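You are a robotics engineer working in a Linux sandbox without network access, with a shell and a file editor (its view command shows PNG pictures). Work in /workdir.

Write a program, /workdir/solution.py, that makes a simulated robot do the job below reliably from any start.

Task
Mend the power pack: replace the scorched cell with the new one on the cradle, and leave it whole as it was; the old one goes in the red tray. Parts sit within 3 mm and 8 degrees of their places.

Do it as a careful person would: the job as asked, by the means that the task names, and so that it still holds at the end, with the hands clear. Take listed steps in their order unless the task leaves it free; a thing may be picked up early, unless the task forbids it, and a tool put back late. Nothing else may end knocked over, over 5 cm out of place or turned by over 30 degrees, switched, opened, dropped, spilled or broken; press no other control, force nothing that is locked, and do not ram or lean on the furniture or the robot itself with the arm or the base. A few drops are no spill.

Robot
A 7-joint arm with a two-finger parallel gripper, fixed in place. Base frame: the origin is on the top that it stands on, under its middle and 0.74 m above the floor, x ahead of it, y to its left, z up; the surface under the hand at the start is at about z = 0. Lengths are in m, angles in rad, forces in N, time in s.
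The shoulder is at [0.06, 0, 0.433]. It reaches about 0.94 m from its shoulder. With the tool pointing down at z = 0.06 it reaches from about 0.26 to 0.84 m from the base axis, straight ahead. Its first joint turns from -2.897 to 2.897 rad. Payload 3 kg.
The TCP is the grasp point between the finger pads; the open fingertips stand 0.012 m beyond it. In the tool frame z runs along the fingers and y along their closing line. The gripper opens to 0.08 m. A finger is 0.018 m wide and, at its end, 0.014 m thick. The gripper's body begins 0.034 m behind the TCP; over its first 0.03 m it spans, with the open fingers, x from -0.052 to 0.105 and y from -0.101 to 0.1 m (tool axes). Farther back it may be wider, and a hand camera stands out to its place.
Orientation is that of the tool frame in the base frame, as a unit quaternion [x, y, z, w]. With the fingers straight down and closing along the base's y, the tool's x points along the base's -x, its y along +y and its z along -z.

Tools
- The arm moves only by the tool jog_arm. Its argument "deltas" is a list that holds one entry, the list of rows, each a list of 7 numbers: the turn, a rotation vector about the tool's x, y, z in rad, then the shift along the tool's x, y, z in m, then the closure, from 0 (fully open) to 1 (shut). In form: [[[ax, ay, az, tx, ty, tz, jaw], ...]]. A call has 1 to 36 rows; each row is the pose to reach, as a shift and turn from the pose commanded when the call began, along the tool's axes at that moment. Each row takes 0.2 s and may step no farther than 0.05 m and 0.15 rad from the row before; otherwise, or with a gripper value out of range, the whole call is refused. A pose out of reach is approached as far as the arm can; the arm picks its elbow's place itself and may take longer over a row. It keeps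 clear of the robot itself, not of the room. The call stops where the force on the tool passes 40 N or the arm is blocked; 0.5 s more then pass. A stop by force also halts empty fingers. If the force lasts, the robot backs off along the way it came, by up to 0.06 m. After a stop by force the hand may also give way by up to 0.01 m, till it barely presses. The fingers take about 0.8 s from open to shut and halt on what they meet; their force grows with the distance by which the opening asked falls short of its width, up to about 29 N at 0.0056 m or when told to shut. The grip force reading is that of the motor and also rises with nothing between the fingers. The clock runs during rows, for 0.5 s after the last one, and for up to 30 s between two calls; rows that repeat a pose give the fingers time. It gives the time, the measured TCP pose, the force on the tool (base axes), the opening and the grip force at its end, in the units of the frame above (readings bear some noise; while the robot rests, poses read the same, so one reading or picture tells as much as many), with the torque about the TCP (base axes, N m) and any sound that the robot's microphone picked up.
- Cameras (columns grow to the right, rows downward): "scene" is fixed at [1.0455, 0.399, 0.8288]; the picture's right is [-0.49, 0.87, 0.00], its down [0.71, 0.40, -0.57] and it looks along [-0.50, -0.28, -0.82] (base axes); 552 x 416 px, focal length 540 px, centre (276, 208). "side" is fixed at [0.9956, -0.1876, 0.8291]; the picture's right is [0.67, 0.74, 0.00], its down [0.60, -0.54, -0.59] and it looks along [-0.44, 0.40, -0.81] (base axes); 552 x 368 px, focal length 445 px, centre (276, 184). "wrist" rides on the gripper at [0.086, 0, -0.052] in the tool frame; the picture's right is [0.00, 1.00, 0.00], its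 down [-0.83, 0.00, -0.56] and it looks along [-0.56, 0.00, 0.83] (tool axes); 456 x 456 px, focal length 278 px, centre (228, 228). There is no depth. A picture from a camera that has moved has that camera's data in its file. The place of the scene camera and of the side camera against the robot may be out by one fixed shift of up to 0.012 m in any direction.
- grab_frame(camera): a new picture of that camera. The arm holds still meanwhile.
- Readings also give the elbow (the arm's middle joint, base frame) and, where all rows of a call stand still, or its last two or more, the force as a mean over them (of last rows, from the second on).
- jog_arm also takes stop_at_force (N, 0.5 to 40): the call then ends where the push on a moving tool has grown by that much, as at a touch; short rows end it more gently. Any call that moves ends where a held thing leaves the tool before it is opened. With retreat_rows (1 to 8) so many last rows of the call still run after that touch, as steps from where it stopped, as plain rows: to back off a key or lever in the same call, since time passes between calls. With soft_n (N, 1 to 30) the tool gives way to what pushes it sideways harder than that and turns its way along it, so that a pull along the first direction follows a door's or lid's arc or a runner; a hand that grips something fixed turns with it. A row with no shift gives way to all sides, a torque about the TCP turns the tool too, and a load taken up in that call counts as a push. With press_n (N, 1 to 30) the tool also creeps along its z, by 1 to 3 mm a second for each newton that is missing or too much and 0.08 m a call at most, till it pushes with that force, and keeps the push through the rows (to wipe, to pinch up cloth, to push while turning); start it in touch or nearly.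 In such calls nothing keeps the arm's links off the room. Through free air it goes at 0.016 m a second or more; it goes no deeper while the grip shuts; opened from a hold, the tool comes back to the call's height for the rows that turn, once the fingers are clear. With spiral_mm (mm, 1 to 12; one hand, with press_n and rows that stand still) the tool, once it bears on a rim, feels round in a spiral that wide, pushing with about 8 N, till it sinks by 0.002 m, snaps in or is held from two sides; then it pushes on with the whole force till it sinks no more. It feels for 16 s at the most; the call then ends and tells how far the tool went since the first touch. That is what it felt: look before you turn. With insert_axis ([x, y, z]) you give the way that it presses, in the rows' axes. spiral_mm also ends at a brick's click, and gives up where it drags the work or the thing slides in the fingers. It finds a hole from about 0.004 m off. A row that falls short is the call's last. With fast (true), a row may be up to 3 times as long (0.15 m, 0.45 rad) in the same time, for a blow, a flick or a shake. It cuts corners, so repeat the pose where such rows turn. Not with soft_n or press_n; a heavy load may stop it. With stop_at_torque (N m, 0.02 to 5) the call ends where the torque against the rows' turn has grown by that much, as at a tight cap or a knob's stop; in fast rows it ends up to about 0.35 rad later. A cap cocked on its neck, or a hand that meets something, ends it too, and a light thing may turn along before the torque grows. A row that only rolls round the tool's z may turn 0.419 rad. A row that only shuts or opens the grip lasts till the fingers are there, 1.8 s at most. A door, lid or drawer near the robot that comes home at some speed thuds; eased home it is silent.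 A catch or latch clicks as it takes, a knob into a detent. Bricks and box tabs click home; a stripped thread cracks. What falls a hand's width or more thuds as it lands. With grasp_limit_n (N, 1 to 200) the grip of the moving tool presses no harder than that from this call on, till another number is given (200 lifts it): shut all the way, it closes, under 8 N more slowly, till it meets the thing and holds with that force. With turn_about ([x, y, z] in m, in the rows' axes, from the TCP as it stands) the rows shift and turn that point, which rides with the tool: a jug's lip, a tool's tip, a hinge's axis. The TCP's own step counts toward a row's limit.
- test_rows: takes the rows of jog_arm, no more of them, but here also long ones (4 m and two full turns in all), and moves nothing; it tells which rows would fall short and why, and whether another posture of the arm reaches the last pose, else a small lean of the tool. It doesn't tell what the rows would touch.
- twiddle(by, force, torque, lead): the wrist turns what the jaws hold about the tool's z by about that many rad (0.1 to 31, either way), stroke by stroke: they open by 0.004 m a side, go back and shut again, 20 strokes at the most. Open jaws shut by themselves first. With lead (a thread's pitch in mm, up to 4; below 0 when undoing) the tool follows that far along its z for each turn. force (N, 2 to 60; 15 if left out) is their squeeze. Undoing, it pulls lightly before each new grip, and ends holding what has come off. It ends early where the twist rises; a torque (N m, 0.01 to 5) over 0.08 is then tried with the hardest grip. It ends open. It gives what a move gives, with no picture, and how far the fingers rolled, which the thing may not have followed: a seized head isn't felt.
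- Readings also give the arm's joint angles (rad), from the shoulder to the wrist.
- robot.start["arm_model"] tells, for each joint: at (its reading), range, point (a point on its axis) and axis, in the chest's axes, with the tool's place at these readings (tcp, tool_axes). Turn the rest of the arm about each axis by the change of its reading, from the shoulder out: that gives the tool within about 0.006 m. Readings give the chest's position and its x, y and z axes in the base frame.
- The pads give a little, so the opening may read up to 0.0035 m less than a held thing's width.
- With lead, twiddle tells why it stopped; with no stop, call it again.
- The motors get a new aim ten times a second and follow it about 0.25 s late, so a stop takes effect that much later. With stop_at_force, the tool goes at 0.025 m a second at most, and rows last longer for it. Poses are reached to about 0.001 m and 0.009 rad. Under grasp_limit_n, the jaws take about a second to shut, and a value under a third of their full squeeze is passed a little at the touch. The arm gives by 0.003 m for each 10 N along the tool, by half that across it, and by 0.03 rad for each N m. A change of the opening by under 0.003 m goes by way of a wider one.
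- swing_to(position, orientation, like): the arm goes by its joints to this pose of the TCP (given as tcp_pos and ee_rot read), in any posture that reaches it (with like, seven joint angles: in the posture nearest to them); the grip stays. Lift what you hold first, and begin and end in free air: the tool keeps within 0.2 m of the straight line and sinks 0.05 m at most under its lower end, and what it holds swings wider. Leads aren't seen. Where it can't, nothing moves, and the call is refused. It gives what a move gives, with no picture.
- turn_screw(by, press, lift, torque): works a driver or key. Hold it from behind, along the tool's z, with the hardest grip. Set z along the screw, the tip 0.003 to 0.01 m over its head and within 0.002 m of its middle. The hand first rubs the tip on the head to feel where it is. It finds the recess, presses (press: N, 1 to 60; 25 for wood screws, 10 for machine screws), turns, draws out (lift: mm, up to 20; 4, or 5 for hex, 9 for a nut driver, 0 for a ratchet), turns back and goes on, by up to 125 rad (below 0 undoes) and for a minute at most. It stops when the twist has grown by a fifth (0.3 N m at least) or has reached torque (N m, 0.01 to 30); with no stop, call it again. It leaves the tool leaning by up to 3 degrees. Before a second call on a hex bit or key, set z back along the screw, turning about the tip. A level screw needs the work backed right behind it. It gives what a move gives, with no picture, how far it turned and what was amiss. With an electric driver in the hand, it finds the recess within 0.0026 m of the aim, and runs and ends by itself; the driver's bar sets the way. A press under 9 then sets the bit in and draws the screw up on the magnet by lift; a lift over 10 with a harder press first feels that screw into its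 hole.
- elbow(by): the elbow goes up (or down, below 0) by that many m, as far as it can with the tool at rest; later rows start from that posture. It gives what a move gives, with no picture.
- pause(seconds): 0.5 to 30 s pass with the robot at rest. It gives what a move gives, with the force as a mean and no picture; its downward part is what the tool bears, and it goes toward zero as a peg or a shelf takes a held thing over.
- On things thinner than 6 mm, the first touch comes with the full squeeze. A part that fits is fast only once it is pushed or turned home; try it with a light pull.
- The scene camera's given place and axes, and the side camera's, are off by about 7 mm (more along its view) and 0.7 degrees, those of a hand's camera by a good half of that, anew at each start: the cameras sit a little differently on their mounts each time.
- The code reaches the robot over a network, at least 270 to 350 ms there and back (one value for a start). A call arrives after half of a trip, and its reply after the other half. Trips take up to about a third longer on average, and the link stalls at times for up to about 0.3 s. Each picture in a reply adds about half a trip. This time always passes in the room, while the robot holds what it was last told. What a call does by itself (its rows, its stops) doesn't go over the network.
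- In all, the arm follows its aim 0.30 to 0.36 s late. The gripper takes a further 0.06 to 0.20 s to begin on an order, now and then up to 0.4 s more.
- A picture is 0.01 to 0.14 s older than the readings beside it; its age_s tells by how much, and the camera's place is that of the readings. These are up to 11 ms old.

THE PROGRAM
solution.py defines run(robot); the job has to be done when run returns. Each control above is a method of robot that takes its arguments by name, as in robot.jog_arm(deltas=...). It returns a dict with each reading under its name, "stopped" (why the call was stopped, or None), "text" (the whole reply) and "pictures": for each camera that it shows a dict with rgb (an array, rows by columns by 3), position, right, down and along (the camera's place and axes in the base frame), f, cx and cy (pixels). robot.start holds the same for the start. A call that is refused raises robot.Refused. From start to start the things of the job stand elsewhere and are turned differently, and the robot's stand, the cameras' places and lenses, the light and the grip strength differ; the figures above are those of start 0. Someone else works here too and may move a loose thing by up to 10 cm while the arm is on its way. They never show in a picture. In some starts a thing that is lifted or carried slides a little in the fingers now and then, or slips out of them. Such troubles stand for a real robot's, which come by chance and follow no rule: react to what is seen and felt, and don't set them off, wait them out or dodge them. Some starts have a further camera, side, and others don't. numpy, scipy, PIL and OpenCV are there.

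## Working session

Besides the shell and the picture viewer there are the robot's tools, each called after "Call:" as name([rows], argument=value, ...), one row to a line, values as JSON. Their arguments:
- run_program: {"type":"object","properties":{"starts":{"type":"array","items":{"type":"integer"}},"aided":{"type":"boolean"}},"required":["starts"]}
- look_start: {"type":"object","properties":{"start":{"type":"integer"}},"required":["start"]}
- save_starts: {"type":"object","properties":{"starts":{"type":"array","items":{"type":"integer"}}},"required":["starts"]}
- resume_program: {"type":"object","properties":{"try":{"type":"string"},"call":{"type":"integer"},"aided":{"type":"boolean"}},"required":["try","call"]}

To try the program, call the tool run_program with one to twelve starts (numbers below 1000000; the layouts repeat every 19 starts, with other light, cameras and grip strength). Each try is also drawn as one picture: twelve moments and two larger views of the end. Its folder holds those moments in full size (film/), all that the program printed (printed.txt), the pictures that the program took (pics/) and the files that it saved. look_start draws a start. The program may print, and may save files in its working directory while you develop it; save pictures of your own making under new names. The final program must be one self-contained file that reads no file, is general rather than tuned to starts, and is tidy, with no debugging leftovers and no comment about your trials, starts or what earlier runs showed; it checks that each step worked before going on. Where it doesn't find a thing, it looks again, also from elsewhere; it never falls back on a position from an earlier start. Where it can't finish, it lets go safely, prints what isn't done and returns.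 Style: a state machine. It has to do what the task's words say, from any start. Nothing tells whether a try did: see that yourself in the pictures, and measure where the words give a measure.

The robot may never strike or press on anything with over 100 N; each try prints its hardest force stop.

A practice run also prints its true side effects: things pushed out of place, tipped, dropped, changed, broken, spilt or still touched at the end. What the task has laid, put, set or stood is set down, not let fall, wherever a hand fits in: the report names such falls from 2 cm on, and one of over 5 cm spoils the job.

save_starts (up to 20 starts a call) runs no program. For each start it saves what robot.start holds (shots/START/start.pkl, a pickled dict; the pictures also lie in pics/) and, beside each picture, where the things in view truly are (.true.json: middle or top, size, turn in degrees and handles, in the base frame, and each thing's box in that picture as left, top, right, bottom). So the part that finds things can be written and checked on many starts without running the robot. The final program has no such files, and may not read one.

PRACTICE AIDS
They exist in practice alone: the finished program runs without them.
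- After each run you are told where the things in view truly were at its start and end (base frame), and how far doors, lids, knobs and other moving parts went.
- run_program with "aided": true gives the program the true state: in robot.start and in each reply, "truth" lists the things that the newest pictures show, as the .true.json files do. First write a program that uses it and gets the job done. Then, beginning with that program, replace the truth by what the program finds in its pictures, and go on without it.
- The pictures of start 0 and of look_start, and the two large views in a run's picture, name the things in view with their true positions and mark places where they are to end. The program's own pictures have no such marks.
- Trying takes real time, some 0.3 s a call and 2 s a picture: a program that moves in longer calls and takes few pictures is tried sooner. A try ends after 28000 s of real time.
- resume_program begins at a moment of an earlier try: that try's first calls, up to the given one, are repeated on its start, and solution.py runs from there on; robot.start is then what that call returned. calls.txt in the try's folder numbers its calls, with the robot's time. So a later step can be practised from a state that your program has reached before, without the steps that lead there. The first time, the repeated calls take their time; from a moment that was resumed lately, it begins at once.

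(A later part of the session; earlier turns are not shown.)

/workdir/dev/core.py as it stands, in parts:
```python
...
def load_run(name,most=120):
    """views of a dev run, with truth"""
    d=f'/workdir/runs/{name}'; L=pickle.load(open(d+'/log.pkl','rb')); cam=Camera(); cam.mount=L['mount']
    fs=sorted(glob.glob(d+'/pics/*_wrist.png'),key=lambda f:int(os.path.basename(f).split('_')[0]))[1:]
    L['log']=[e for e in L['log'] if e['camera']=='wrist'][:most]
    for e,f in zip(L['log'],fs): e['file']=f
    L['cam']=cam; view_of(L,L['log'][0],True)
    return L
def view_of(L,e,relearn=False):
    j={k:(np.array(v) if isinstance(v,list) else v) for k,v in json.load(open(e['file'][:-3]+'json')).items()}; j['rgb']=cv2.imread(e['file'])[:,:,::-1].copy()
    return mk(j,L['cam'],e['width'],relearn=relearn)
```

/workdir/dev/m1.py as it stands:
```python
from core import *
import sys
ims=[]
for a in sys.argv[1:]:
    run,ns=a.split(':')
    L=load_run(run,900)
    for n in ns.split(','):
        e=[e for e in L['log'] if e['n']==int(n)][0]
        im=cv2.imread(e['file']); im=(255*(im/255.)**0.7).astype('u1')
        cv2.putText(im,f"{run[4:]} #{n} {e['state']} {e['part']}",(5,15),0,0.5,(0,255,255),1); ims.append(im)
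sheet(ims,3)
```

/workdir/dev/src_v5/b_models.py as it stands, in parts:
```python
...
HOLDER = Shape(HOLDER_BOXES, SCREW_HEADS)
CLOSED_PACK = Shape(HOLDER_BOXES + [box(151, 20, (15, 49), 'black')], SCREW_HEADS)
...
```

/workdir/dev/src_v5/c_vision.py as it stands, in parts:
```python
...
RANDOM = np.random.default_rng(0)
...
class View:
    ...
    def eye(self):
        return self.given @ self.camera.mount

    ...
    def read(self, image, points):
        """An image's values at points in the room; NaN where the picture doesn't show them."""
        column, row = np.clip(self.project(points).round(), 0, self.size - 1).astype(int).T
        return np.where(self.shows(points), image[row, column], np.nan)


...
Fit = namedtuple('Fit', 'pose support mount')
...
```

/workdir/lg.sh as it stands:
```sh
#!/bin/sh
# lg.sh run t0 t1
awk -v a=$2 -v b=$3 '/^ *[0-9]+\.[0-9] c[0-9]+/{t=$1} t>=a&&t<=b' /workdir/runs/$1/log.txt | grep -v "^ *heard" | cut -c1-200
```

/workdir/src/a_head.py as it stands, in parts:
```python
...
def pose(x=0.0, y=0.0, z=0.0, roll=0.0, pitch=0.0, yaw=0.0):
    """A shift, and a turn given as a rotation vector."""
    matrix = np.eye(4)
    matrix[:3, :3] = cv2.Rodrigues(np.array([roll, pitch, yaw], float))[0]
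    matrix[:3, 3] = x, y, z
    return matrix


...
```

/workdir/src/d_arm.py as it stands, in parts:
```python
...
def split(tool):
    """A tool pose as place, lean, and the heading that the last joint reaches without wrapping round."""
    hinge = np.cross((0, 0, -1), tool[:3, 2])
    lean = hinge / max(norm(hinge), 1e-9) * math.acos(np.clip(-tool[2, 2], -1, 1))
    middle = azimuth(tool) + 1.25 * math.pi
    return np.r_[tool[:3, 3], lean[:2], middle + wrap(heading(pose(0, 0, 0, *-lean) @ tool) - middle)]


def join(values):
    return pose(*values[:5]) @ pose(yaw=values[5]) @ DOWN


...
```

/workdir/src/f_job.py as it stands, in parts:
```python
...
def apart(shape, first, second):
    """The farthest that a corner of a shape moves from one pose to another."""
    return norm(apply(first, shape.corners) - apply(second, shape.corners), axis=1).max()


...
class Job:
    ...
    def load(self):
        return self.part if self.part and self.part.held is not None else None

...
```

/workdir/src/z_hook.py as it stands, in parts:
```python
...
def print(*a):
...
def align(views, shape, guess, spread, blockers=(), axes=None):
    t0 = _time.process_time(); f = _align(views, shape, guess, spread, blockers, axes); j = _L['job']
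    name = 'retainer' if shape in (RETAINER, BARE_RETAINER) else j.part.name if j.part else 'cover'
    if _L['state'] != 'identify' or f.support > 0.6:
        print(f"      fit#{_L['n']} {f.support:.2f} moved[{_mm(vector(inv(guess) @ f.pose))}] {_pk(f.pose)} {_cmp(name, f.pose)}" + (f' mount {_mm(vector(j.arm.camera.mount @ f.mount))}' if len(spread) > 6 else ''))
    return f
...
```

View /workdir/pics/a.png

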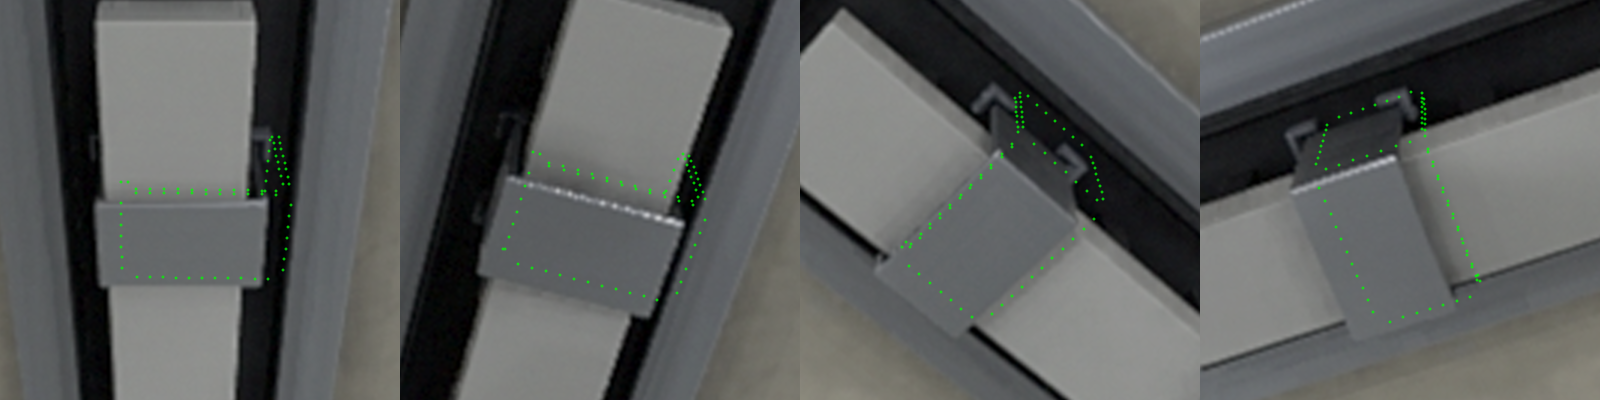

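```bash
cd /workdir; ./lg.sh 046_start107 0 108 | grep -v "q jog" | cut -c1-190; ./lg.sh 045_start107 0 108 | grep -v "q jog" | cut -c1-190 | grep -E "fit|locate"; python3 -c "
import pickle,numpy as np
for r in ('045','046'):
    L=pickle.load(open(f'/workdir/runs/{r}_start107/log.pkl','rb')); print(L['offset']*1000)"
```

```text
   0.0 c0 survey  
      fit#4 0.67 moved[3.0 15.9 0.0 0.0 0.0 27.1]  true-est[3.9 -3.8 32.1 yaw -0.1 tilt 0]
  15.2 c8 calibrate  
      fit#9 0.78 moved[0.1 -0.6 0.0 0.0 0.0 -2.1] (0.1 -0.6 0.0 | 0 0 -2) true-est[3.7 -3.2 32.0 yaw 0.0 tilt 0] mount 0.2 0.1 -0.9 -2.9 -0.7 4.4
      fit#9 0.80 moved[0.9 0.9 0.0 0.0 0.0 -0.6] (1.1 0.4 0.0 | 0 0 -3) true-est[2.7 -4.2 32.0 yaw 0.1 tilt 0] mount -0.6 1.6 -3.0 4.6 -0.9 5.2
      fit#9 0.80 moved[-1.0 3.3 0.0 0.0 0.0 -2.9] (-1.0 3.3 0.0 | 0 0 -3) true-est[4.8 -7.1 32.0 yaw 0.1 tilt 0] mount -3.6 2.9 -1.7 2.0 -0.9 5.2
      fit#9 0.79 moved[1.3 -2.1 0.0 0.0 0.0 0.3] (0.3 1.2 0.0 | 0 0 -3) true-est[3.5 -5.0 32.0 yaw 0.0 tilt 0] mount -1.5 2.3 -3.0 5.1 -0.8 5.1
      fit#9 0.81 moved[-1.8 2.9 0.0 0.0 0.0 -2.0] (-1.8 2.9 0.0 | 0 0 -2) true-est[5.6 -6.7 32.0 yaw 0.0 tilt 0] mount -3.3 2.6 -0.5 -0.4 -0.5 3.5
      fit#9 0.79 moved[0.6 0.2 0.0 0.0 0.0 -0.5] (-1.2 3.1 0.0 | 0 0 -3) true-est[5.0 -6.9 32.0 yaw 0.0 tilt 0] mount -3.3 3.4 -2.2 4.6 -0.9 5.1
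  37.9 c18 take_stock  
      side -1 cell (-116.0 -136.0 9.0 | 0 0 1128) true-est[2.1 -0.7 0.0 yaw 4.4 tilt 0] tray (-296.0 4.0 0.0 | 0 0 -0)
  37.9 c18 locate cover aside
      fit#10 0.99 moved[0.7 0.1 0.0 0.0 0.0 0.7] (0.7 0.1 32.0 | 0 0 1) true-est[2.1 -4.2 0.0 yaw 0.0 tilt 0]
  44.8 c20 grasp cover aside
      held 0.5 -0.0 -6.2 0.0 -2.6 -0.0 w 0.0396
  53.1 c23 lift cover aside
      fit#11 0.74 moved[-0.0 -0.9 -12.5 0.3 -6.1 -0.5] (1.9 -0.9 57.6 | 6 -4 0) true-est[2.3 1.0 12.4 yaw 0.0 tilt 0]
  56.1 c26 carry cover aside
  61.4 c27 set_down cover aside
      fit#12 0.78 moved[-0.0 0.0 -0.2 -0.0 -1.2 -0.8] (-21.2 -230.2 35.5 | -1 -1 -2) true-est[1.6 1.1 12.6 yaw 0.2 tilt 0]
  69.7 c32 locate clip aside
      fit#13 0.87 moved[-1.0 -0.0 0.0 0.0 0.0 -3.7] (-107.5 -0.0 26.5 | 0 0 -4) true-est[3.6 -3.5 0.5 yaw 0.3 tilt 0]
  73.8 c34 grasp clip aside
      held 0.3 -0.0 -8.9 0.0 0.3 -0.0 w 0.0284
  81.8 c37 lift clip aside
      fit#14 0.44 moved[3.5 0.2 3.2 -0.3 -40.6 -0.2] (-105.2 -1.3 55.8 | 0 -39 -4) true-est[0.5 -0.1 -2.7 yaw 0.3 tilt 0]
  84.8 c40 carry clip aside
  89.2 c41 set_down clip aside
      fit#15 0.35 moved[-2.2 -0.0 0.0 0.0 -10.0 0.1] (-42.4 -138.0 30.7 | 1 -8 -4) true-est[5.7 0.9 0.3 yaw 0.3 tilt 0]
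      touch 3 at -0.6 2.3 12.0 from goal
  96.5 c46 locate clip aside
      fit#16 0.84 moved[-0.9 -0.1 0.0 0.0 0.0 -11.4] (105.6 -0.1 26.5 | 0 0 -11) true-est[3.3 -4.0 0.5 yaw 0.7 tilt 0]
 100.6 c48 grasp clip aside
      held -0.3 -0.0 -7.2 0.0 -2.3 -0.0 w 0.0282
      fit#4 0.66 moved[8.0 16.4 0.0 0.0 0.0 29.7]  true-est[-1.1 -4.3 32.0 yaw -0.3 tilt 0]
      fit#9 0.88 moved[-1.1 -3.7 0.0 0.0 0.0 -5.5] (-1.1 -3.7 0.0 | 0 0 -5) true-est[-0.0 -0.5 32.0 yaw 0.1 tilt 0] mount 3.2 -1.3 -4.3 1.3 -1.3 5.0
      fit#9 0.87 moved[-0.1 -0.2 0.0 0.0 0.0 0.1] (-1.2 -3.8 0.0 | 0 0 -5) true-est[0.1 -0.4 32.0 yaw 0.1 tilt 0] mount 3.3 -1.7 -4.7 -0.0 -1.1 4.7
      fit#9 0.88 moved[-1.1 -3.7 0.0 0.0 0.0 -5.5] (-1.1 -3.7 0.0 | 0 0 -5) true-est[-0.0 -0.5 32.0 yaw 0.1 tilt 0] mount 3.1 -1.4 -4.3 0.8 -1.2 5.0
      fit#9 0.87 moved[-0.1 -0.2 0.0 0.0 0.0 0.1] (-1.2 -3.8 0.0 | 0 0 -5) true-est[0.1 -0.3 32.0 yaw 0.1 tilt 0] mount 3.3 -1.6 -4.7 0.2 -1.1 4.7
      fit#9 0.88 moved[-1.6 -4.1 0.0 0.0 0.0 -5.0] (-1.6 -4.1 0.0 | 0 0 -5) true-est[0.5 -0.1 32.0 yaw 0.0 tilt 0] mount 3.4 -1.0 -3.5 2.2 -0.9 3.7
      fit#9 0.87 moved[0.4 0.2 0.0 0.0 0.0 -0.4] (-1.2 -3.8 0.0 | 0 0 -5) true-est[0.1 -0.4 32.0 yaw 0.1 tilt 0] mount 3.3 -1.7 -4.7 -0.2 -1.1 4.7
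  37.9 c18 locate cover aside
      fit#10 0.96 moved[0.9 -0.1 0.0 0.0 0.0 0.8] (0.9 -0.1 32.0 | 0 0 1) true-est[-0.8 -0.2 -0.0 yaw 0.0 tilt 0]
      fit#11 0.99 moved[0.0 0.2 0.7 -0.1 -0.0 2.8] (0.9 1.3 71.2 | -2 -5 2) true-est[-0.9 -0.2 -1.2 yaw -0.1 tilt 0]
      fit#12 0.99 moved[-0.0 0.1 -0.2 -0.0 -2.3 -0.5] (-19.8 -229.5 35.9 | -2 -7 2) true-est[-1.1 0.0 -1.0 yaw -0.1 tilt 0]
  68.2 c32 locate clip aside
      fit#13 0.82 moved[-0.4 -0.3 -0.0 0.0 0.0 2.0] (-106.9 -0.3 26.5 | 0 0 2) true-est[0.2 0.5 0.5 yaw -0.1 tilt 0]
      fit#14 0.86 moved[0.6 0.2 1.3 -0.6 -9.4 -0.4] (-107.5 -0.2 54.4 | -2 -10 -2) true-est[0.1 -0.3 -1.4 yaw 0.1 tilt 0]
      fit#15 0.56 moved[-0.4 0.1 -1.5 0.5 -9.3 0.1] (-40.5 -139.6 29.9 | 5 -9 2) true-est[0.4 -0.1 -0.9 yaw -0.1 tilt 1]
  94.9 c46 locate clip aside
      fit#16 0.83 moved[-0.5 0.1 -0.0 0.0 0.0 0.7] (106.0 0.1 26.5 | 0 0 1) true-est[0.1 -0.4 0.5 yaw 0.0 tilt 0]
      fit#17 0.81 moved[0.5 0.1 1.5 -2.5 -20.2 -0.3] (106.7 1.3 55.9 | 2 -20 1) true-est[-0.6 -0.1 -2.0 yaw 0.0 tilt 0]
[-1.61885639  0.38547005  0.00448213]
[-1.57482445  0.40558344  0.02753455]
```

```bash
cd /workdir; for f in runs/0[2-4]*/log.txt; do python3 - "$f" <<'EOF'
import sys,re
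s=open(sys.argv[1]).read()
m=re.findall(r'fit#\d+ (\d\.\d+) moved.*?true-est\[(\S+) (\S+) .*mount (.*)',s)
if len(m)>=6:
    m=m[:6]; fin=m[1::2]; b=max(fin,key=lambda x:float(x[0]))
    e=[round((float(x[1])**2+float(x[2])**2)**.5,1) for x in fin]
    if max(e)>1.5 or float(b[0])<0.8: print(sys.argv[1][5:-8],[x[0] for x in fin],e)
    else: print('ok',b[0],file=sys.stderr)
EOF
done 2>/tmp/ok.txt; wc -l /tmp/ok.txt; sort /tmp/ok.txt | uniq -c | awk '{printf "%s:%s ",$3,$1}'
```

```text
022_start18 ['0.89', '0.83', '0.89'] [0.2, 8.6, 0.2]
022_start25 ['0.86', '0.79', '0.86'] [0.7, 4.1, 0.8]
022_start29 ['0.89', '0.89', '0.82'] [0.4, 0.4, 5.4]
022_start3 ['0.85', '0.58', '0.78'] [0.6, 6.4, 9.9]
023_start25 ['0.78', '0.86', '0.86'] [2.5, 0.7, 0.7]
023_start32 ['0.85', '0.79', '0.86'] [0.6, 8.6, 0.5]
023_start41 ['0.89', '0.89', '0.82'] [0.6, 0.7, 7.2]
023_start42 ['0.85', '0.85', '0.79'] [0.0, 0.1, 8.7]
023_start43 ['0.83', '0.89', '0.89'] [2.7, 0.5, 0.5]
023_start44 ['0.81', '0.83', '0.66'] [0.4, 0.4, 10.5]
023_start45 ['0.89', '0.83', '0.90'] [1.0, 2.1, 0.9]
023_start46 ['0.88', '0.84', '0.82'] [0.1, 1.0, 8.5]
024_start39 ['0.92', '0.92', '0.84'] [0.5, 0.5, 9.6]
024_start43 ['0.89', '0.82', '0.89'] [0.4, 3.1, 0.4]
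024_start45 ['0.90', '0.83', '0.83'] [0.9, 6.9, 6.9]
024_start47 ['0.91', '0.91', '0.83'] [0.4, 0.4, 9.6]
033_start57 ['0.89', '0.88', '0.79'] [0.4, 0.1, 14.6]
033_start60 ['0.82', '0.75', '0.82'] [0.7, 8.7, 0.7]
037_start50 ['0.85', '0.91', '0.89'] [8.7, 0.8, 0.3]
037_start52 ['0.85', '0.85', '0.69'] [1.3, 1.3, 12.3]
037_start53 ['0.90', '0.85', '0.83'] [0.4, 4.2, 8.2]
037_start54 ['0.84', '0.77', '0.85'] [1.2, 8.7, 0.1]
037_start73 ['0.89', '0.89', '0.82'] [0.2, 0.2, 9.1]
037_start76 ['0.91', '0.91', '0.84'] [0.3, 0.3, 4.2]
038_start0 ['0.87', '0.87', '0.76'] [0.2, 0.3, 4.8]
038_start45 ['0.90', '0.83', '0.80'] [0.8, 2.5, 3.3]
038_start50 ['0.90', '0.83', '0.92'] [0.2, 8.5, 0.8]
038_start53 ['0.89', '0.90', '0.82'] [0.0, 0.4, 10.6]
039_start10 ['0.89', '0.86', '0.83'] [0.4, 0.6, 2.2]
039_start11 ['0.88', '0.60', '0.88'] [0.7, 7.5, 0.9]
039_start12 ['0.91', '0.91', '0.83'] [0.2, 0.2, 9.4]
039_start3 ['0.84', '0.84', '0.76'] [0.8, 0.8, 7.5]
039_start6 ['0.87', '0.87', '0.74'] [0.8, 0.8, 6.8]
039_start7 ['0.89', '0.82', '0.89'] [0.7, 7.9, 0.7]
039_start8 ['0.82', '0.87', '0.79'] [8.6, 0.7, 10.7]
039_start9 ['0.86', '0.86', '0.73'] [0.2, 0.2, 9.1]
041_start6 ['0.88', '0.88', '0.77'] [0.6, 0.6, 8.2]
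042_start11 ['0.87', '0.81', '0.86'] [0.9, 4.3, 0.9]
042_start3 ['0.85', '0.85', '0.77'] [0.8, 0.8, 8.4]
042_start6 ['0.89', '0.89', '0.81'] [0.5, 0.6, 8.0]
042_start9 ['0.85', '0.78', '0.78'] [0.1, 8.2, 8.2]
043_start11 ['0.87', '0.58', '0.87'] [0.9, 8.3, 1.0]
043_start12 ['0.90', '0.80', '0.90'] [0.1, 3.6, 0.1]
043_start6 ['0.89', '0.88', '0.81'] [0.6, 0.6, 8.2]
043_start9 ['0.86', '0.87', '0.79'] [0.1, 0.1, 8.6]
044_start3 ['0.84', '0.57', '0.77'] [0.8, 6.8, 8.1]
045_start100 ['0.88', '0.81', '0.80'] [0.6, 4.8, 4.6]
045_start101 ['0.85', '0.85', '0.76'] [0.9, 0.9, 7.1]
045_start102 ['0.86', '0.86', '0.74'] [0.4, 0.4, 6.1]
045_start103 ['0.86', '0.86', '0.77'] [0.4, 0.4, 6.0]
045_start105 ['0.88', '0.89', '0.81'] [0.4, 0.4, 8.0]
045_start106 ['0.90', '0.81', '0.90'] [0.2, 8.4, 0.2]
046_start103 ['0.87', '0.88', '0.78'] [0.5, 0.5, 5.3]
046_start107 ['0.80', '0.79', '0.79'] [5.0, 6.1, 8.5]
046_start108 ['0.89', '0.82', '0.88'] [0.4, 8.7, 0.4]
046_start118 ['0.91', '0.91', '0.78'] [0.3, 0.3, 7.6]
54 /tmp/ok.txt
0.81:1 0.82:2 0.83:3 0.84:2 0.85:5 0.86:4 0.87:5 0.88:4 0.89:11 0.90:7 0.91:5 0.92:5 
```

```bash
cd /workdir/dev; nproc; cat > m4.py <<'EOF'
from core import *
import sys, multiprocessing as mp
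cv2.setNumThreads(1)
def job(run):
    L=load_run(run,9); cam=L['cam']; cam.mount=np.eye(4)
    above=[view_of(L,e) for e in L['log'][:4]]; views=[view_of(L,e) for e in L['log'][4:9]]
    t=[t for e in L['log'] for t in e['truth'] if t['name']=='battery cover'][0]
    T=np.array(t['centre'])+L['offset']
    p0=align(above,CLOSED_PACK,L['pack'],(0.03,0.03,0,0,0,0.07)).pose
    out=[]
    for name,sig,stages in VAR:
        res=[]; t0=time.process_time()
        for k in range(10):
            fit,cam.mount=Fit(p0,0,None),pose(*RANDOM.normal(0,sig,3))
            for ps,shift,turn in stages:
                fit=align(views,CLOSED_PACK,fit.pose,(ps,ps,0,0,0,turn,*[shift]*3,*[turn]*3)); cam.mount=cam.mount@fit.mount
            res.append((fit.support,norm(fit.pose[:2,3]-T[:2])*1000))
        res=np.array(res); out.append('%s %d/10 best %.1f %.1fs'%(name,(res[:,1]<1.6).sum(),res[res[:,0].argmax(),1],(time.process_time()-t0)/10))
    return run+' | '+' | '.join(out)
VAR=[('A',0,((0.008,0.008,0.015),(0.002,0.002,0.005))),('B',0.003,((0.008,0.008,0.015),(0.002,0.002,0.005))),
     ('C',0.002,((0.008,0.008,0.015),(0.008,0.008,0.01),(0.002,0.002,0.005)))]
runs='046_start107 024_start45 042_start9 045_start100 039_start8 037_start53 038_start45 023_start44 037_start50 023_start43 023_start25 022_start3'.split()
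with mp.Pool(min(12,os.cpu_count())) as p:
    for r in p.imap(job,runs): print(r)
EOF
OMP_NUM_THREADS=1 timeout 560 python3 m4.py
```

```text
2
046_start107 | A 7/10 best 0.5 1.0s | B 6/10 best 0.5 1.0s | C 8/10 best 0.5 1.5s
024_start45 | A 9/10 best 0.8 1.0s | B 8/10 best 0.8 1.0s | C 10/10 best 0.8 1.5s
042_start9 | A 6/10 best 0.1 1.0s | B 6/10 best 0.3 1.0s | C 8/10 best 0.1 1.7s
045_start100 | A 10/10 best 0.7 1.0s | B 8/10 best 0.7 1.0s | C 9/10 best 0.7 1.6s
039_start8 | A 6/10 best 0.7 1.0s | B 9/10 best 0.4 1.0s | C 6/10 best 0.4 1.6s
037_start53 | A 8/10 best 0.3 1.0s | B 10/10 best 0.3 1.0s | C 10/10 best 0.3 1.6s
038_start45 | A 6/10 best 0.9 1.1s | B 8/10 best 0.9 1.0s | C 10/10 best 0.9 1.6s
023_start44 | A 6/10 best 0.4 1.0s | B 5/10 best 1.7 1.1s | C 7/10 best 1.7 1.6s
037_start50 | A 9/10 best 0.8 1.0s | B 8/10 best 0.8 0.9s | C 9/10 best 0.8 1.5s
023_start43 | A 10/10 best 0.5 1.0s | B 10/10 best 0.5 1.0s | C 10/10 best 0.5 1.5s
023_start25 | A 9/10 best 0.7 1.1s | B 9/10 best 0.7 1.1s | C 9/10 best 0.7 1.8s
022_start3 | A 10/10 best 0.1 1.2s | B 10/10 best 0.5 1.2s | C 9/10 best 0.1 2.0s
```

```bash
cd /workdir/dev; cat > m5.py <<'EOF'
from core import *
import sys, multiprocessing as mp
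cv2.setNumThreads(1)
def job(run):
  try:
    L=load_run(run,9); cam=L['cam']; cam.mount=np.eye(4)
    above=[view_of(L,e) for e in L['log'][:4]]; views=[view_of(L,e) for e in L['log'][4:9]]
    t=[t for e in L['log'] for t in e['truth'] if t['name']=='battery cover'][0]
    T=np.array(t['centre'])+L['offset']
    p0=align(above,CLOSED_PACK,L['pack'],(0.03,0.03,0,0,0,0.07)).pose
    fits=[]
    for d in np.linspace(-0.004,0.004,9):
        fit,cam.mount=Fit(p0,0,None),pose(z=d)
        for shift,turn in ((0.008,0.015),(0.002,0.005)):
            fit=align(views,CLOSED_PACK,fit.pose,(shift,shift,0,0,0,turn,*[shift]*3,*[turn]*3)); cam.mount=cam.mount@fit.mount
        fits.append(fit._replace(mount=cam.mount))
    err=lambda f: norm(f.pose[:2,3]-T[:2])*1000
    best=max(fits,key=lambda f:f.support); good=[f for f in fits if f.support>best.support-0.015]
    med=min(good,key=lambda f:sum(apart(HOLDER,f.pose,o.pose) for o in good))
    return run,err(best),err(med),len(good)
  except Exception as e: return None
runs={}
for d in sorted(glob.glob('/workdir/runs/0[2-4]*/log.pkl')): r=d.split('/')[3]; runs[r.split('start')[1]]=r
with mp.Pool(2) as p: R=[r for r in p.imap(job,list(runs.values())) if r]
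a=np.array([r[1:] for r in R]); print(len(R),a.mean(0),a.max(0),a.min(0))
for r in R:
    if max(r[1:3])>1.1: print(r)
EOF
OMP_NUM_THREADS=1 timeout 570 python3 m5.py
```

```text
67 [0.482087   0.42921977 7.62686567] [1.45747193 1.03666677 9.        ] [0.04686426 0.03673069 1.        ]
('022_start23', np.float64(1.4087771480367084), np.float64(0.12288639023211773), 8)
('037_start44', np.float64(1.4574719321004366), np.float64(0.43183072442672205), 7)
('037_start54', np.float64(1.1086468781896126), np.float64(0.30774150026533686), 8)
```

```bash
cd /workdir; ./lg.sh 046_start108 395 443 | cut -c1-150 | head -50; ./lg.sh 046_start104 410 426 | cut -c1-150 | head -30
```

```text
 406.6 c187 recover retainer seat
 407.9 c188 identify retainer seat
      fit#59 0.69 moved[-18.3 5.6 5.0 -7.2 0.5 37.0] (-104.4 -87.4 9.5 | -7 1 14) true-est[23.7 -0.2 -3.5 yaw 0.2 tilt 180]
      fit#59 0.77 moved[4.6 6.4 -0.9 -56.2 17.0 32.6] (-81.5 -87.6 12.5 | 467 3 13) true-est[0.8 0.3 -6.4 yaw 0.2 tilt 180]
      fit#59 0.68 moved[-5.3 0.1 -6.9 -380.3 28.0 24.8] (-91.4 -87.4 9.5 | 667 4 14) true-est[10.7 -0.1 -3.5 yaw 0.2 tilt 180]
      fit#59 0.85 moved[-1.5 5.6 -6.7 85.0 36.9 -1.9] (-87.6 -86.8 17.8 | 1656 12 10) true-est[6.9 -0.6 -11.8 yaw 0.2 tilt 180]
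      fit#59 0.73 moved[-16.0 -0.7 -9.0 -259.2 34.8 -14.0] (-102.1 -84.9 18.5 | 1835 13 10) true-est[21.3 -2.6 -12.5 yaw 0.2 tilt 180]
      fit#59 0.89 moved[-1.7 -5.7 -3.0 135.7 13.8 -34.5] (-87.8 -87.1 12.8 | 2754 20 -0) true-est[7.1 -0.3 -6.8 yaw 0.2 tilt 180]
      fit#59 0.86 moved[5.8 -6.5 -1.6 -7.2 -1.1 -37.1] (-80.4 -87.1 9.6 | 3134 22 -2) true-est[-0.4 -0.2 -3.6 yaw 0.2 tilt 180]
      fit#59 0.81 moved[-18.9 -4.1 3.1 -54.7 -16.4 -33.0] (-105.1 -87.9 12.5 | -2673 -19 3) true-est[24.4 0.3 -6.5 yaw 0.2 tilt 180]
      fit#59 0.79 moved[-8.7 1.4 7.6 -393.6 -26.8 -24.7] (-94.8 -87.4 9.6 | -2488 -17 4) true-est[14.1 -0.1 -3.6 yaw 0.3 tilt 180]
      fit#59 0.82 moved[7.8 -5.7 7.2 102.0 -37.1 1.7] (-78.3 -86.5 18.0 | -1469 -10 11) true-est[-2.5 -0.8 -11.9 yaw 0.2 tilt 180]
      fit#59 0.72 moved[-13.4 -0.8 10.0 -260.1 -34.6 14.6] (-99.5 -84.9 18.5 | -1307 -9 12) true-est[18.7 -2.6 -12.5 yaw 0.2 tilt 180]
      fit#59 0.76 moved[3.3 1.5 11.0 -237.2 -22.7 29.4] (-82.8 -86.8 18.8 | -761 -6 13) true-est[2.1 -0.5 -12.8 yaw 0.2 tilt 180]
      fit#59 0.70 moved[-3.3 -0.3 0.2 -11.2 0.0 0.8] (-191.1 -88.3 12.8 | 2742 19 0) true-est[110.4 -0.4 -6.8 yaw 0.3 tilt 180]
      fit#59 0.73 moved[-4.4 0.2 -0.4 -33.2 -0.1 -0.1] (-167.2 -88.2 13.5 | 2720 20 -0) true-est[86.5 -0.3 -7.5 yaw 0.2 tilt 180]
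      fit#59 0.79 moved[11.1 0.2 -0.4 -28.1 0.3 -0.3] (-126.7 -87.7 13.3 | 2726 20 0) true-est[46.0 -0.3 -7.3 yaw 0.2 tilt 180]
      fit#59 0.87 moved[4.0 -0.0 0.1 5.1 -0.6 -0.2] (-108.8 -87.4 12.8 | 2759 20 -1) true-est[28.1 -0.3 -6.8 yaw 0.2 tilt 180]
      fit#59 0.91 moved[6.6 -0.0 0.0 2.0 0.6 0.3] (-81.2 -87.0 12.7 | 2756 20 1) true-est[0.5 -0.3 -6.7 yaw 0.2 tilt 180]
      fit#59 0.85 moved[-18.4 -0.2 0.1 -12.2 2.1 0.7] (-81.2 -86.8 12.7 | 2741 19 3) true-est[0.5 -0.5 -6.7 yaw 0.2 tilt 180]
      fit#59 0.81 moved[-9.3 -0.0 -0.0 0.3 1.5 0.0] (-47.1 -86.5 12.7 | 2754 20 2) true-est[-33.7 -0.3 -6.7 yaw 0.2 tilt 180]
      fit#59 0.73 moved[2.1 -0.0 -0.0 5.9 2.6 -0.3] (-10.7 -85.9 12.6 | 2760 21 3) true-est[-70.0 -0.3 -6.6 yaw 0.2 tilt 180]
      fit#59 0.72 moved[-3.3 -0.1 -0.0 9.3 2.1 -1.0] (8.9 -85.6 12.5 | 2763 22 2) true-est[-89.6 -0.3 -6.5 yaw 0.1 tilt 180]
      fit#59 0.85 moved[1.4 0.1 0.0 0.0 0.0 -0.0] (-79.8 -87.0 8.0 | 3142 22 0) true-est[-1.0 -0.3 -2.0 yaw 0.2 tilt 180]
 420.8 c194 identify board aside
      fit#62 0.69 moved[-12.7 10.7 8.5 -8.0 0.2 4.6] (-58.1 -103.6 6.5 | -2626 -18 8) true-est[9.8 -3.7 -1.5 yaw 0.2 tilt 180]
      fit#62 0.69 moved[0.2 11.5 4.9 47.4 1.2 19.2] (-45.4 -93.4 7.4 | -1523 2 29) true-est[-3.1 -13.7 -2.4 yaw -0.0 tilt 180]
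      fit#62 0.67 moved[8.5 0.1 0.4 -0.7 0.9 1.3] (-99.6 -104.1 6.2 | -2627 -16 7) true-est[51.3 -3.7 -1.2 yaw 0.3 tilt 180]
      fit#62 0.68 moved[5.0 0.1 0.4 -0.6 1.1 0.7] (-78.1 -103.8 6.1 | -2627 -17 7) true-est[29.8 -3.7 -1.1 yaw 0.3 tilt 180]
      fit#62 0.84 moved[9.6 0.1 0.2 -8.4 0.8 0.2] (-48.5 -103.4 6.2 | -2634 -18 7) true-est[0.3 -3.6 -1.2 yaw 0.2 tilt 180]
      fit#62 0.85 moved[-15.4 0.1 0.2 -8.1 0.3 0.3] (-48.5 -103.5 6.2 | -2634 -18 7) true-est[0.2 -3.6 -1.2 yaw 0.2 tilt 180]
      fit#62 0.65 moved[11.6 0.0 0.2 -0.5 2.2 -1.1] (3.5 -102.6 6.2 | -2627 -19 4) true-est[-51.8 -3.7 -1.2 yaw 0.2 tilt 180]
      fit#62 0.64 moved[-5.9 0.0 0.1 -0.4 1.8 -1.2] (11.0 -102.5 6.2 | -2626 -19 5) true-est[-59.3 -3.7 -1.2 yaw 0.2 tilt 180]
      fit#62 0.93 moved[-0.1 -0.0 0.0 0.0 -0.0 0.9] (-48.6 -103.5 5.0 | 3142 21 0) true-est[0.4 -3.6 0.0 yaw 0.3 tilt 180]
 442.5 c201 locate retainer seat
      test_rows short None
      fit#63 0.66 moved[4.3 -0.1 -0.0 -0.0 0.6 -1.5] (-76.9 -86.8 12.7 | 2756 22 1) true-est[-3.9 -0.4 -6.7 yaw 0.1 tilt 180]
 424.8 c211 identify board aside
      q jog_arm [1.17, 0.59, -0.56, 2.33, 1.15, 0.66, 0.47] elbow [0.19, 0.2, 0.66]
```

```bash
cd /workdir; ./lg.sh 046_start115 182 330 | grep -v "^ *q " | grep -vE "fit#(2[6-9]|3[0-9]|4[0-9]) .*(moved)" | cut -c1-170 | head -40;  ./lg.sh 046_start115 215 230 | cut -c1-170 | tail -5; ./lg.sh 046_start114 251 252 | head; ./lg.sh 046_start114 225 252 | cut -c1-220
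```

```text
 182.2 c89 identify board aside
 204.8 c96 locate retainer aside
 214.3 c98 grasp retainer aside
Setback: the fingers did not close on the retainer.
 230.5 c103 recover retainer aside
 233.8 c105 identify retainer aside
 247.6 c111 locate retainer aside
 264.8 c114 grasp retainer aside
Setback: the fingers did not close on the retainer.
 279.7 c118 recover retainer aside
 283.0 c120 identify retainer aside
 297.1 c126 locate retainer aside
 308.0 c128 grasp retainer aside
Setback: the fingers did not close on the retainer.
 323.9 c133 recover retainer aside
 327.2 c135 identify retainer aside
 249.1 c121 lift new cell seat
      fit#35 0.89 moved[-1.7 0.3 0.4 0.0 2.3 0.3] (181.8 197.4 29.9 | 128 -90 -1256) true-est[1.1 -0.7 0.1 yaw 0.2 tilt 0]
 250.7 c123 carry new cell seat
Setback: the new cell needs a better grip.
 250.7 c123 recover new cell aside
 250.7 c123 lift new cell aside
      fit#36 0.89 moved[0.0 -0.0 -0.0 0.0 0.1 0.2] (181.7 197.4 29.8 | 128 -90 -1256) true-est[1.1 -0.7 0.2 yaw 0.2 tilt 0]
```

```bash
cd /workdir; ./lg.sh 046_start115 182 215 | cut -c1-170 | tail -16; ./lg.sh 046_start115 247 265 | cut -c1-170; ./lg.sh 046_start114 195 250 | cut -c1-260 | grep -v "fit#3[0-3]"; cd dev; python3 m1.py 046_start115:28,29,30
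```

```text
 182.2 c89 identify board aside
      fit#29 0.76 moved[-5.7 -12.1 20.6 201.8 51.4 -9.4] (-16.8 -101.3 8.4 | 1770 -122 -106) true-est[6.8 0.2 -0.4 yaw 0.1 tilt 97]
      fit#29 0.77 moved[7.2 -2.0 23.7 -276.3 46.7 -29.1] (-3.9 -102.8 8.4 | 1816 -120 -107) true-est[-6.2 -0.2 -0.4 yaw 0.0 tilt 97]
      fit#29 0.72 moved[-13.2 8.4 18.7 -329.3 24.5 -54.9] (-23.5 -96.0 8.8 | 2286 -147 -89) true-est[14.1 -4.3 -0.9 yaw -0.2 tilt 97]
      fit#29 0.60 moved[9.3 19.6 -6.8 242.6 -46.7 -23.8] (-1.1 -99.4 8.3 | -1849 128 -102) true-est[-8.5 -4.0 -0.4 yaw 0.1 tilt 97]
      fit#29 0.62 moved[12.9 10.5 -11.6 200.5 -55.6 22.8] (3.1 -96.0 10.0 | -1366 107 -102) true-est[-12.3 -7.8 -2.0 yaw -0.2 tilt 97]
      fit#29 0.69 moved[6.0 4.0 -15.7 -267.9 -48.6 34.0] (-3.7 -94.7 10.6 | -1312 100 -107) true-est[-5.4 -8.2 -2.7 yaw -0.2 tilt 97]
      fit#29 0.68 moved[5.4 -0.1 0.0 0.4 -0.6 5.3] (-23.3 -100.0 8.5 | 1816 -125 -104) true-est[13.4 -0.2 -0.6 yaw 0.1 tilt 97]
      fit#29 0.82 moved[-5.1 0.0 0.0 -1.6 0.7 2.5] (-9.0 -102.1 8.4 | 1814 -122 -105) true-est[-1.1 -0.2 -0.5 yaw 0.0 tilt 97]
      fit#29 0.64 moved[0.2 0.0 1.9 0.0 -1.2 -0.0] (-9.0 -104.0 8.0 | 1568 -110 -110) true-est[-1.3 1.7 -0.1 yaw 0.1 tilt 97]
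 204.8 c96 locate retainer aside
      fit#30 0.94 moved[-1.0 -0.3 0.0 0.0 0.0 0.0] (-8.3 -81.7 8.0 | -3127 303 -0) true-est[0.2 -0.4 -2.1 yaw 0.1 tilt 180]
 214.3 c98 grasp retainer aside
Setback: the fingers did not close on the retainer.
 247.6 c111 locate retainer aside
      fit#34 0.95 moved[-2.1 -0.6 0.0 -0.0 0.0 -0.1] (-9.1 -80.3 8.0 | 3126 -310 -0) 
 264.8 c114 grasp retainer aside
Setback: the fingers did not close on the retainer.
 211.3 c105 locate new cell seat
      test_rows short None
      q jog_arm [-2.72, -0.45, 2.88, 2.97, 0.44, -0.15, 0.99] elbow [0.26, 0.06, 0.68]
      fit#34 0.95 moved[0.4 -0.0 0.0 0.0 0.0 3.4] (181.1 195.5 9.4 | 0 0 -1253) true-est[0.4 0.2 -0.4 yaw -0.1 tilt 0]
 218.5 c107 grasp new cell seat
      test_rows short None
      q jog_arm [-2.39, -0.32, 2.57, 3.0, 0.5, -0.0, 0.94] elbow [0.21, 0.08, 0.71]
      q swing_to [-2.0, -0.11, 2.15, 2.95, 0.54, 0.12, 0.77] elbow [0.15, 0.05, 0.74]
      q swing_to [-1.62, -0.14, 1.78, 2.74, 0.4, 0.33, 0.69] elbow [0.14, 0.06, 0.74]
      q swing_to [-1.11, -0.32, 1.32, 2.61, 0.37, 0.59, 0.61] elbow [0.1, 0.11, 0.74]
      q swing_to [-0.73, -0.45, 1.01, 2.56, 0.35, 0.77, 0.49] elbow [0.03, 0.12, 0.74]
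      q swing_to [-0.42, -0.42, 0.81, 2.59, 0.28, 0.81, 0.37] elbow [0.01, 0.09, 0.74]
      q swing_to [-0.12, -0.38, 0.58, 2.6, 0.21, 0.83, 0.23] elbow [0.01, 0.05, 0.75]
      q swing_to [0.22, -0.32, 0.3, 2.56, 0.09, 0.86, 0.12] elbow [0.03, 0.02, 0.76]
      q swing_to [0.56, -0.25, 0.02, 2.5, 0.0, 0.89, -0.0] elbow [0.06, 0.0, 0.76]
      touch 6 at 0.0 -0.7 0.9 from goal
      held -14.8 -0.0 -11.1 -0.5 -146.2 -0.0 w 0.0172
 249.1 c121 lift new cell seat
      fit#35 0.89 moved[-1.7 0.3 0.4 0.0 2.3 0.3] (181.8 197.4 29.9 | 128 -90 -1256) true-est[1.1 -0.7 0.1 yaw 0.2 tilt 0]
```

View /workdir/pics/a.png

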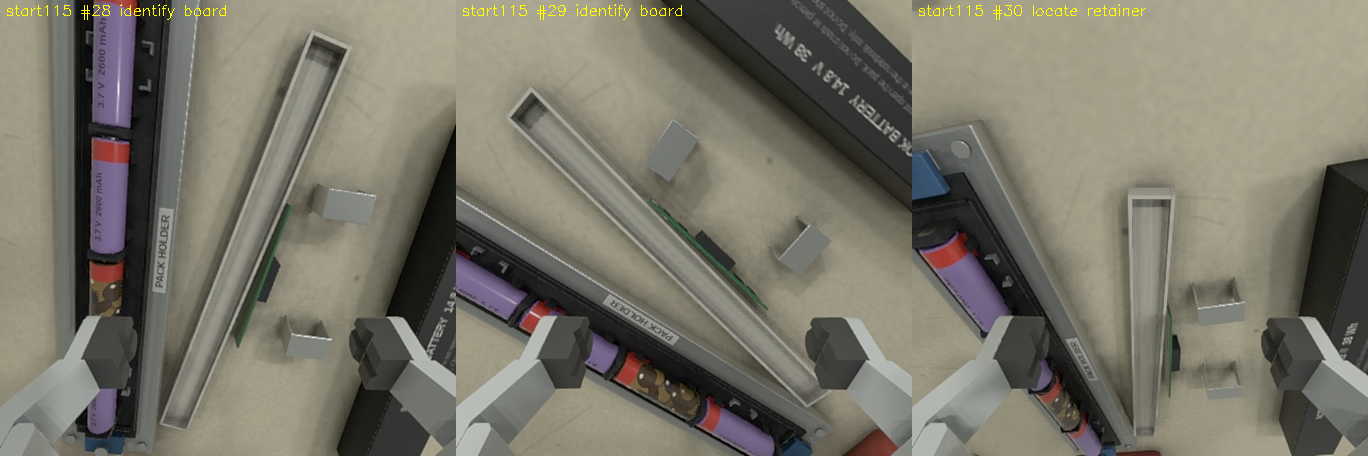

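```bash
cd /workdir; ls; wc -l src/*; cat mk.sh; cat dev/ed.py; cat dev/inject.py; cat dev/inj_base.py; cat lg.sh
```

```text
dev
lg.sh
mk.sh
pics
runs
shots
solution.py
src
start0
   93 src/a_head.py
  150 src/b_models.py
  257 src/c_vision.py
  207 src/d_arm.py
  223 src/e_bench.py
  677 src/f_job.py
  127 src/z_hook.py
 1734 total
#!/bin/sh
# mk.sh [dev]
cd /workdir
if [ "$1" = dev ]; then cat src/[a-z]_*.py > solution.py; else cat src/[a-y]_*.py > solution.py; fi
python3 -m py_compile solution.py && wc -l solution.py; rm -rf __pycache__
A,B,C,D,E,F,H=['/workdir/src/'+n for n in 'a_head.py b_models.py c_vision.py d_arm.py e_bench.py f_job.py z_hook.py'.split()]
def sub(path, old, new):
    s = open(path).read()
    assert s.count(old) == 1, (s.count(old), path, old)
    open(path, 'w').write(s.replace(old, new))
def between(path, first, last, new):
    """replace from the start of `first` up to (not including) `last`"""
    s = open(path).read(); i = s.index(first); j = s.index(last, i + 1)
    open(path, 'w').write(s[:i] + new + s[j:])
exec(open('/workdir/dev/inj_base.py').read(), globals())
_k = _START % 100
_inject([('retainer', 'aside' if _k % 2 else 'seat', -(0.022, 0.028, 0.034, 0.04, 0.046, 0.05)[_k // 2 % 6])])
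def _main(j, r): j.run()
def _drop(j, x, y, z, roll=0, pitch=0, yaw=0):
    """let the held part fall from a pose over the table"""
    arm, b = j.arm, j.bench
    base = b.pack @ pose(x, b.side * y, z, yaw=yaw)
    j.go(base @ DOWN)
    goal = base @ pose(roll=roll) @ pose(pitch=pitch) @ DOWN
    arm.travel(line(arm.aim, goal), True)
    arm.set_fingers(0.075)
    arm.rise(0.04)
    arm.travel(line(arm.aim, raised(base, 0.04) @ DOWN), True)
    arm.set_fingers(0.0)
    j.part.held = inv(arm.tool) @ base
def _slip(j, share):
    """open the fingers at a share of the way"""
    arm, part = j.arm, j.part
    tool = (part.seat if j.goal == 'seat' else j.table_spot(part) if j.goal == 'aside' else j.tray_spot(part)) @ inv(part.held)
    path = j.bench.route(arm.aim, j.bench.cleared(tool, arm.opening, part), arm.opening, part)
    if share < 0:    # at a distance from the pack's axis
        k = int(np.argmin([abs(abs((inv(j.bench.pack) @ p)[1, 3]) + share) for p in path]))
    else: k = int(share * (len(path) - 1))
    arm.travel(path[:k + 1]); arm.set_fingers(part.width + 0.02); arm.rise(0.015); arm.set_fingers(0.0)
def _inject(plan):
    f = Job.carry
    def carry(self):
        for e in plan:
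            if (self.part.name, self.goal) == e[:2]:
                plan.remove(e); print('NOTE inject', e)
                (_drop if len(e) > 3 else _slip)(self, *e[2:])
                if _SAVE: _save(self, 'job.pkl'); print('NOTE saved at call', _L['calls'])
                if _SAVE == 'stop':
                    for v in self.look_round(self.arm.tool @ self.part.held, 0.2) if not setattr(self.part, 'place', self.arm.tool @ self.part.held) and False else (): pass
                    raise RuntimeError('stop')
                raise Trouble('the part left the fingers')
        return f(self)
    Job.carry = carry
_SAVE = None
def _shift(plan):
    """shift the belief about a part (pack frame) just before it is located"""
    f = Job.locate
    def locate(self):
        for e in plan:
            if (self.part.name, self.goal) == e[:2]:
                plan.remove(e); print('NOTE shift', e)
                t = self.tray if len(e) > 5 else self.part
                t.place = pose(*self.bench.pack[:3, :3] @ (e[2], e[3], 0)) @ t.place @ pose(yaw=e[4])
        return f(self)
    locate.__name__ = 'locate'
    Job.locate = locate
#!/bin/sh
# lg.sh run t0 t1
awk -v a=$2 -v b=$3 '/^ *[0-9]+\.[0-9] c[0-9]+/{t=$1} t>=a&&t<=b' /workdir/runs/$1/log.txt | grep -v "^ *heard" | cut -c1-200
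```

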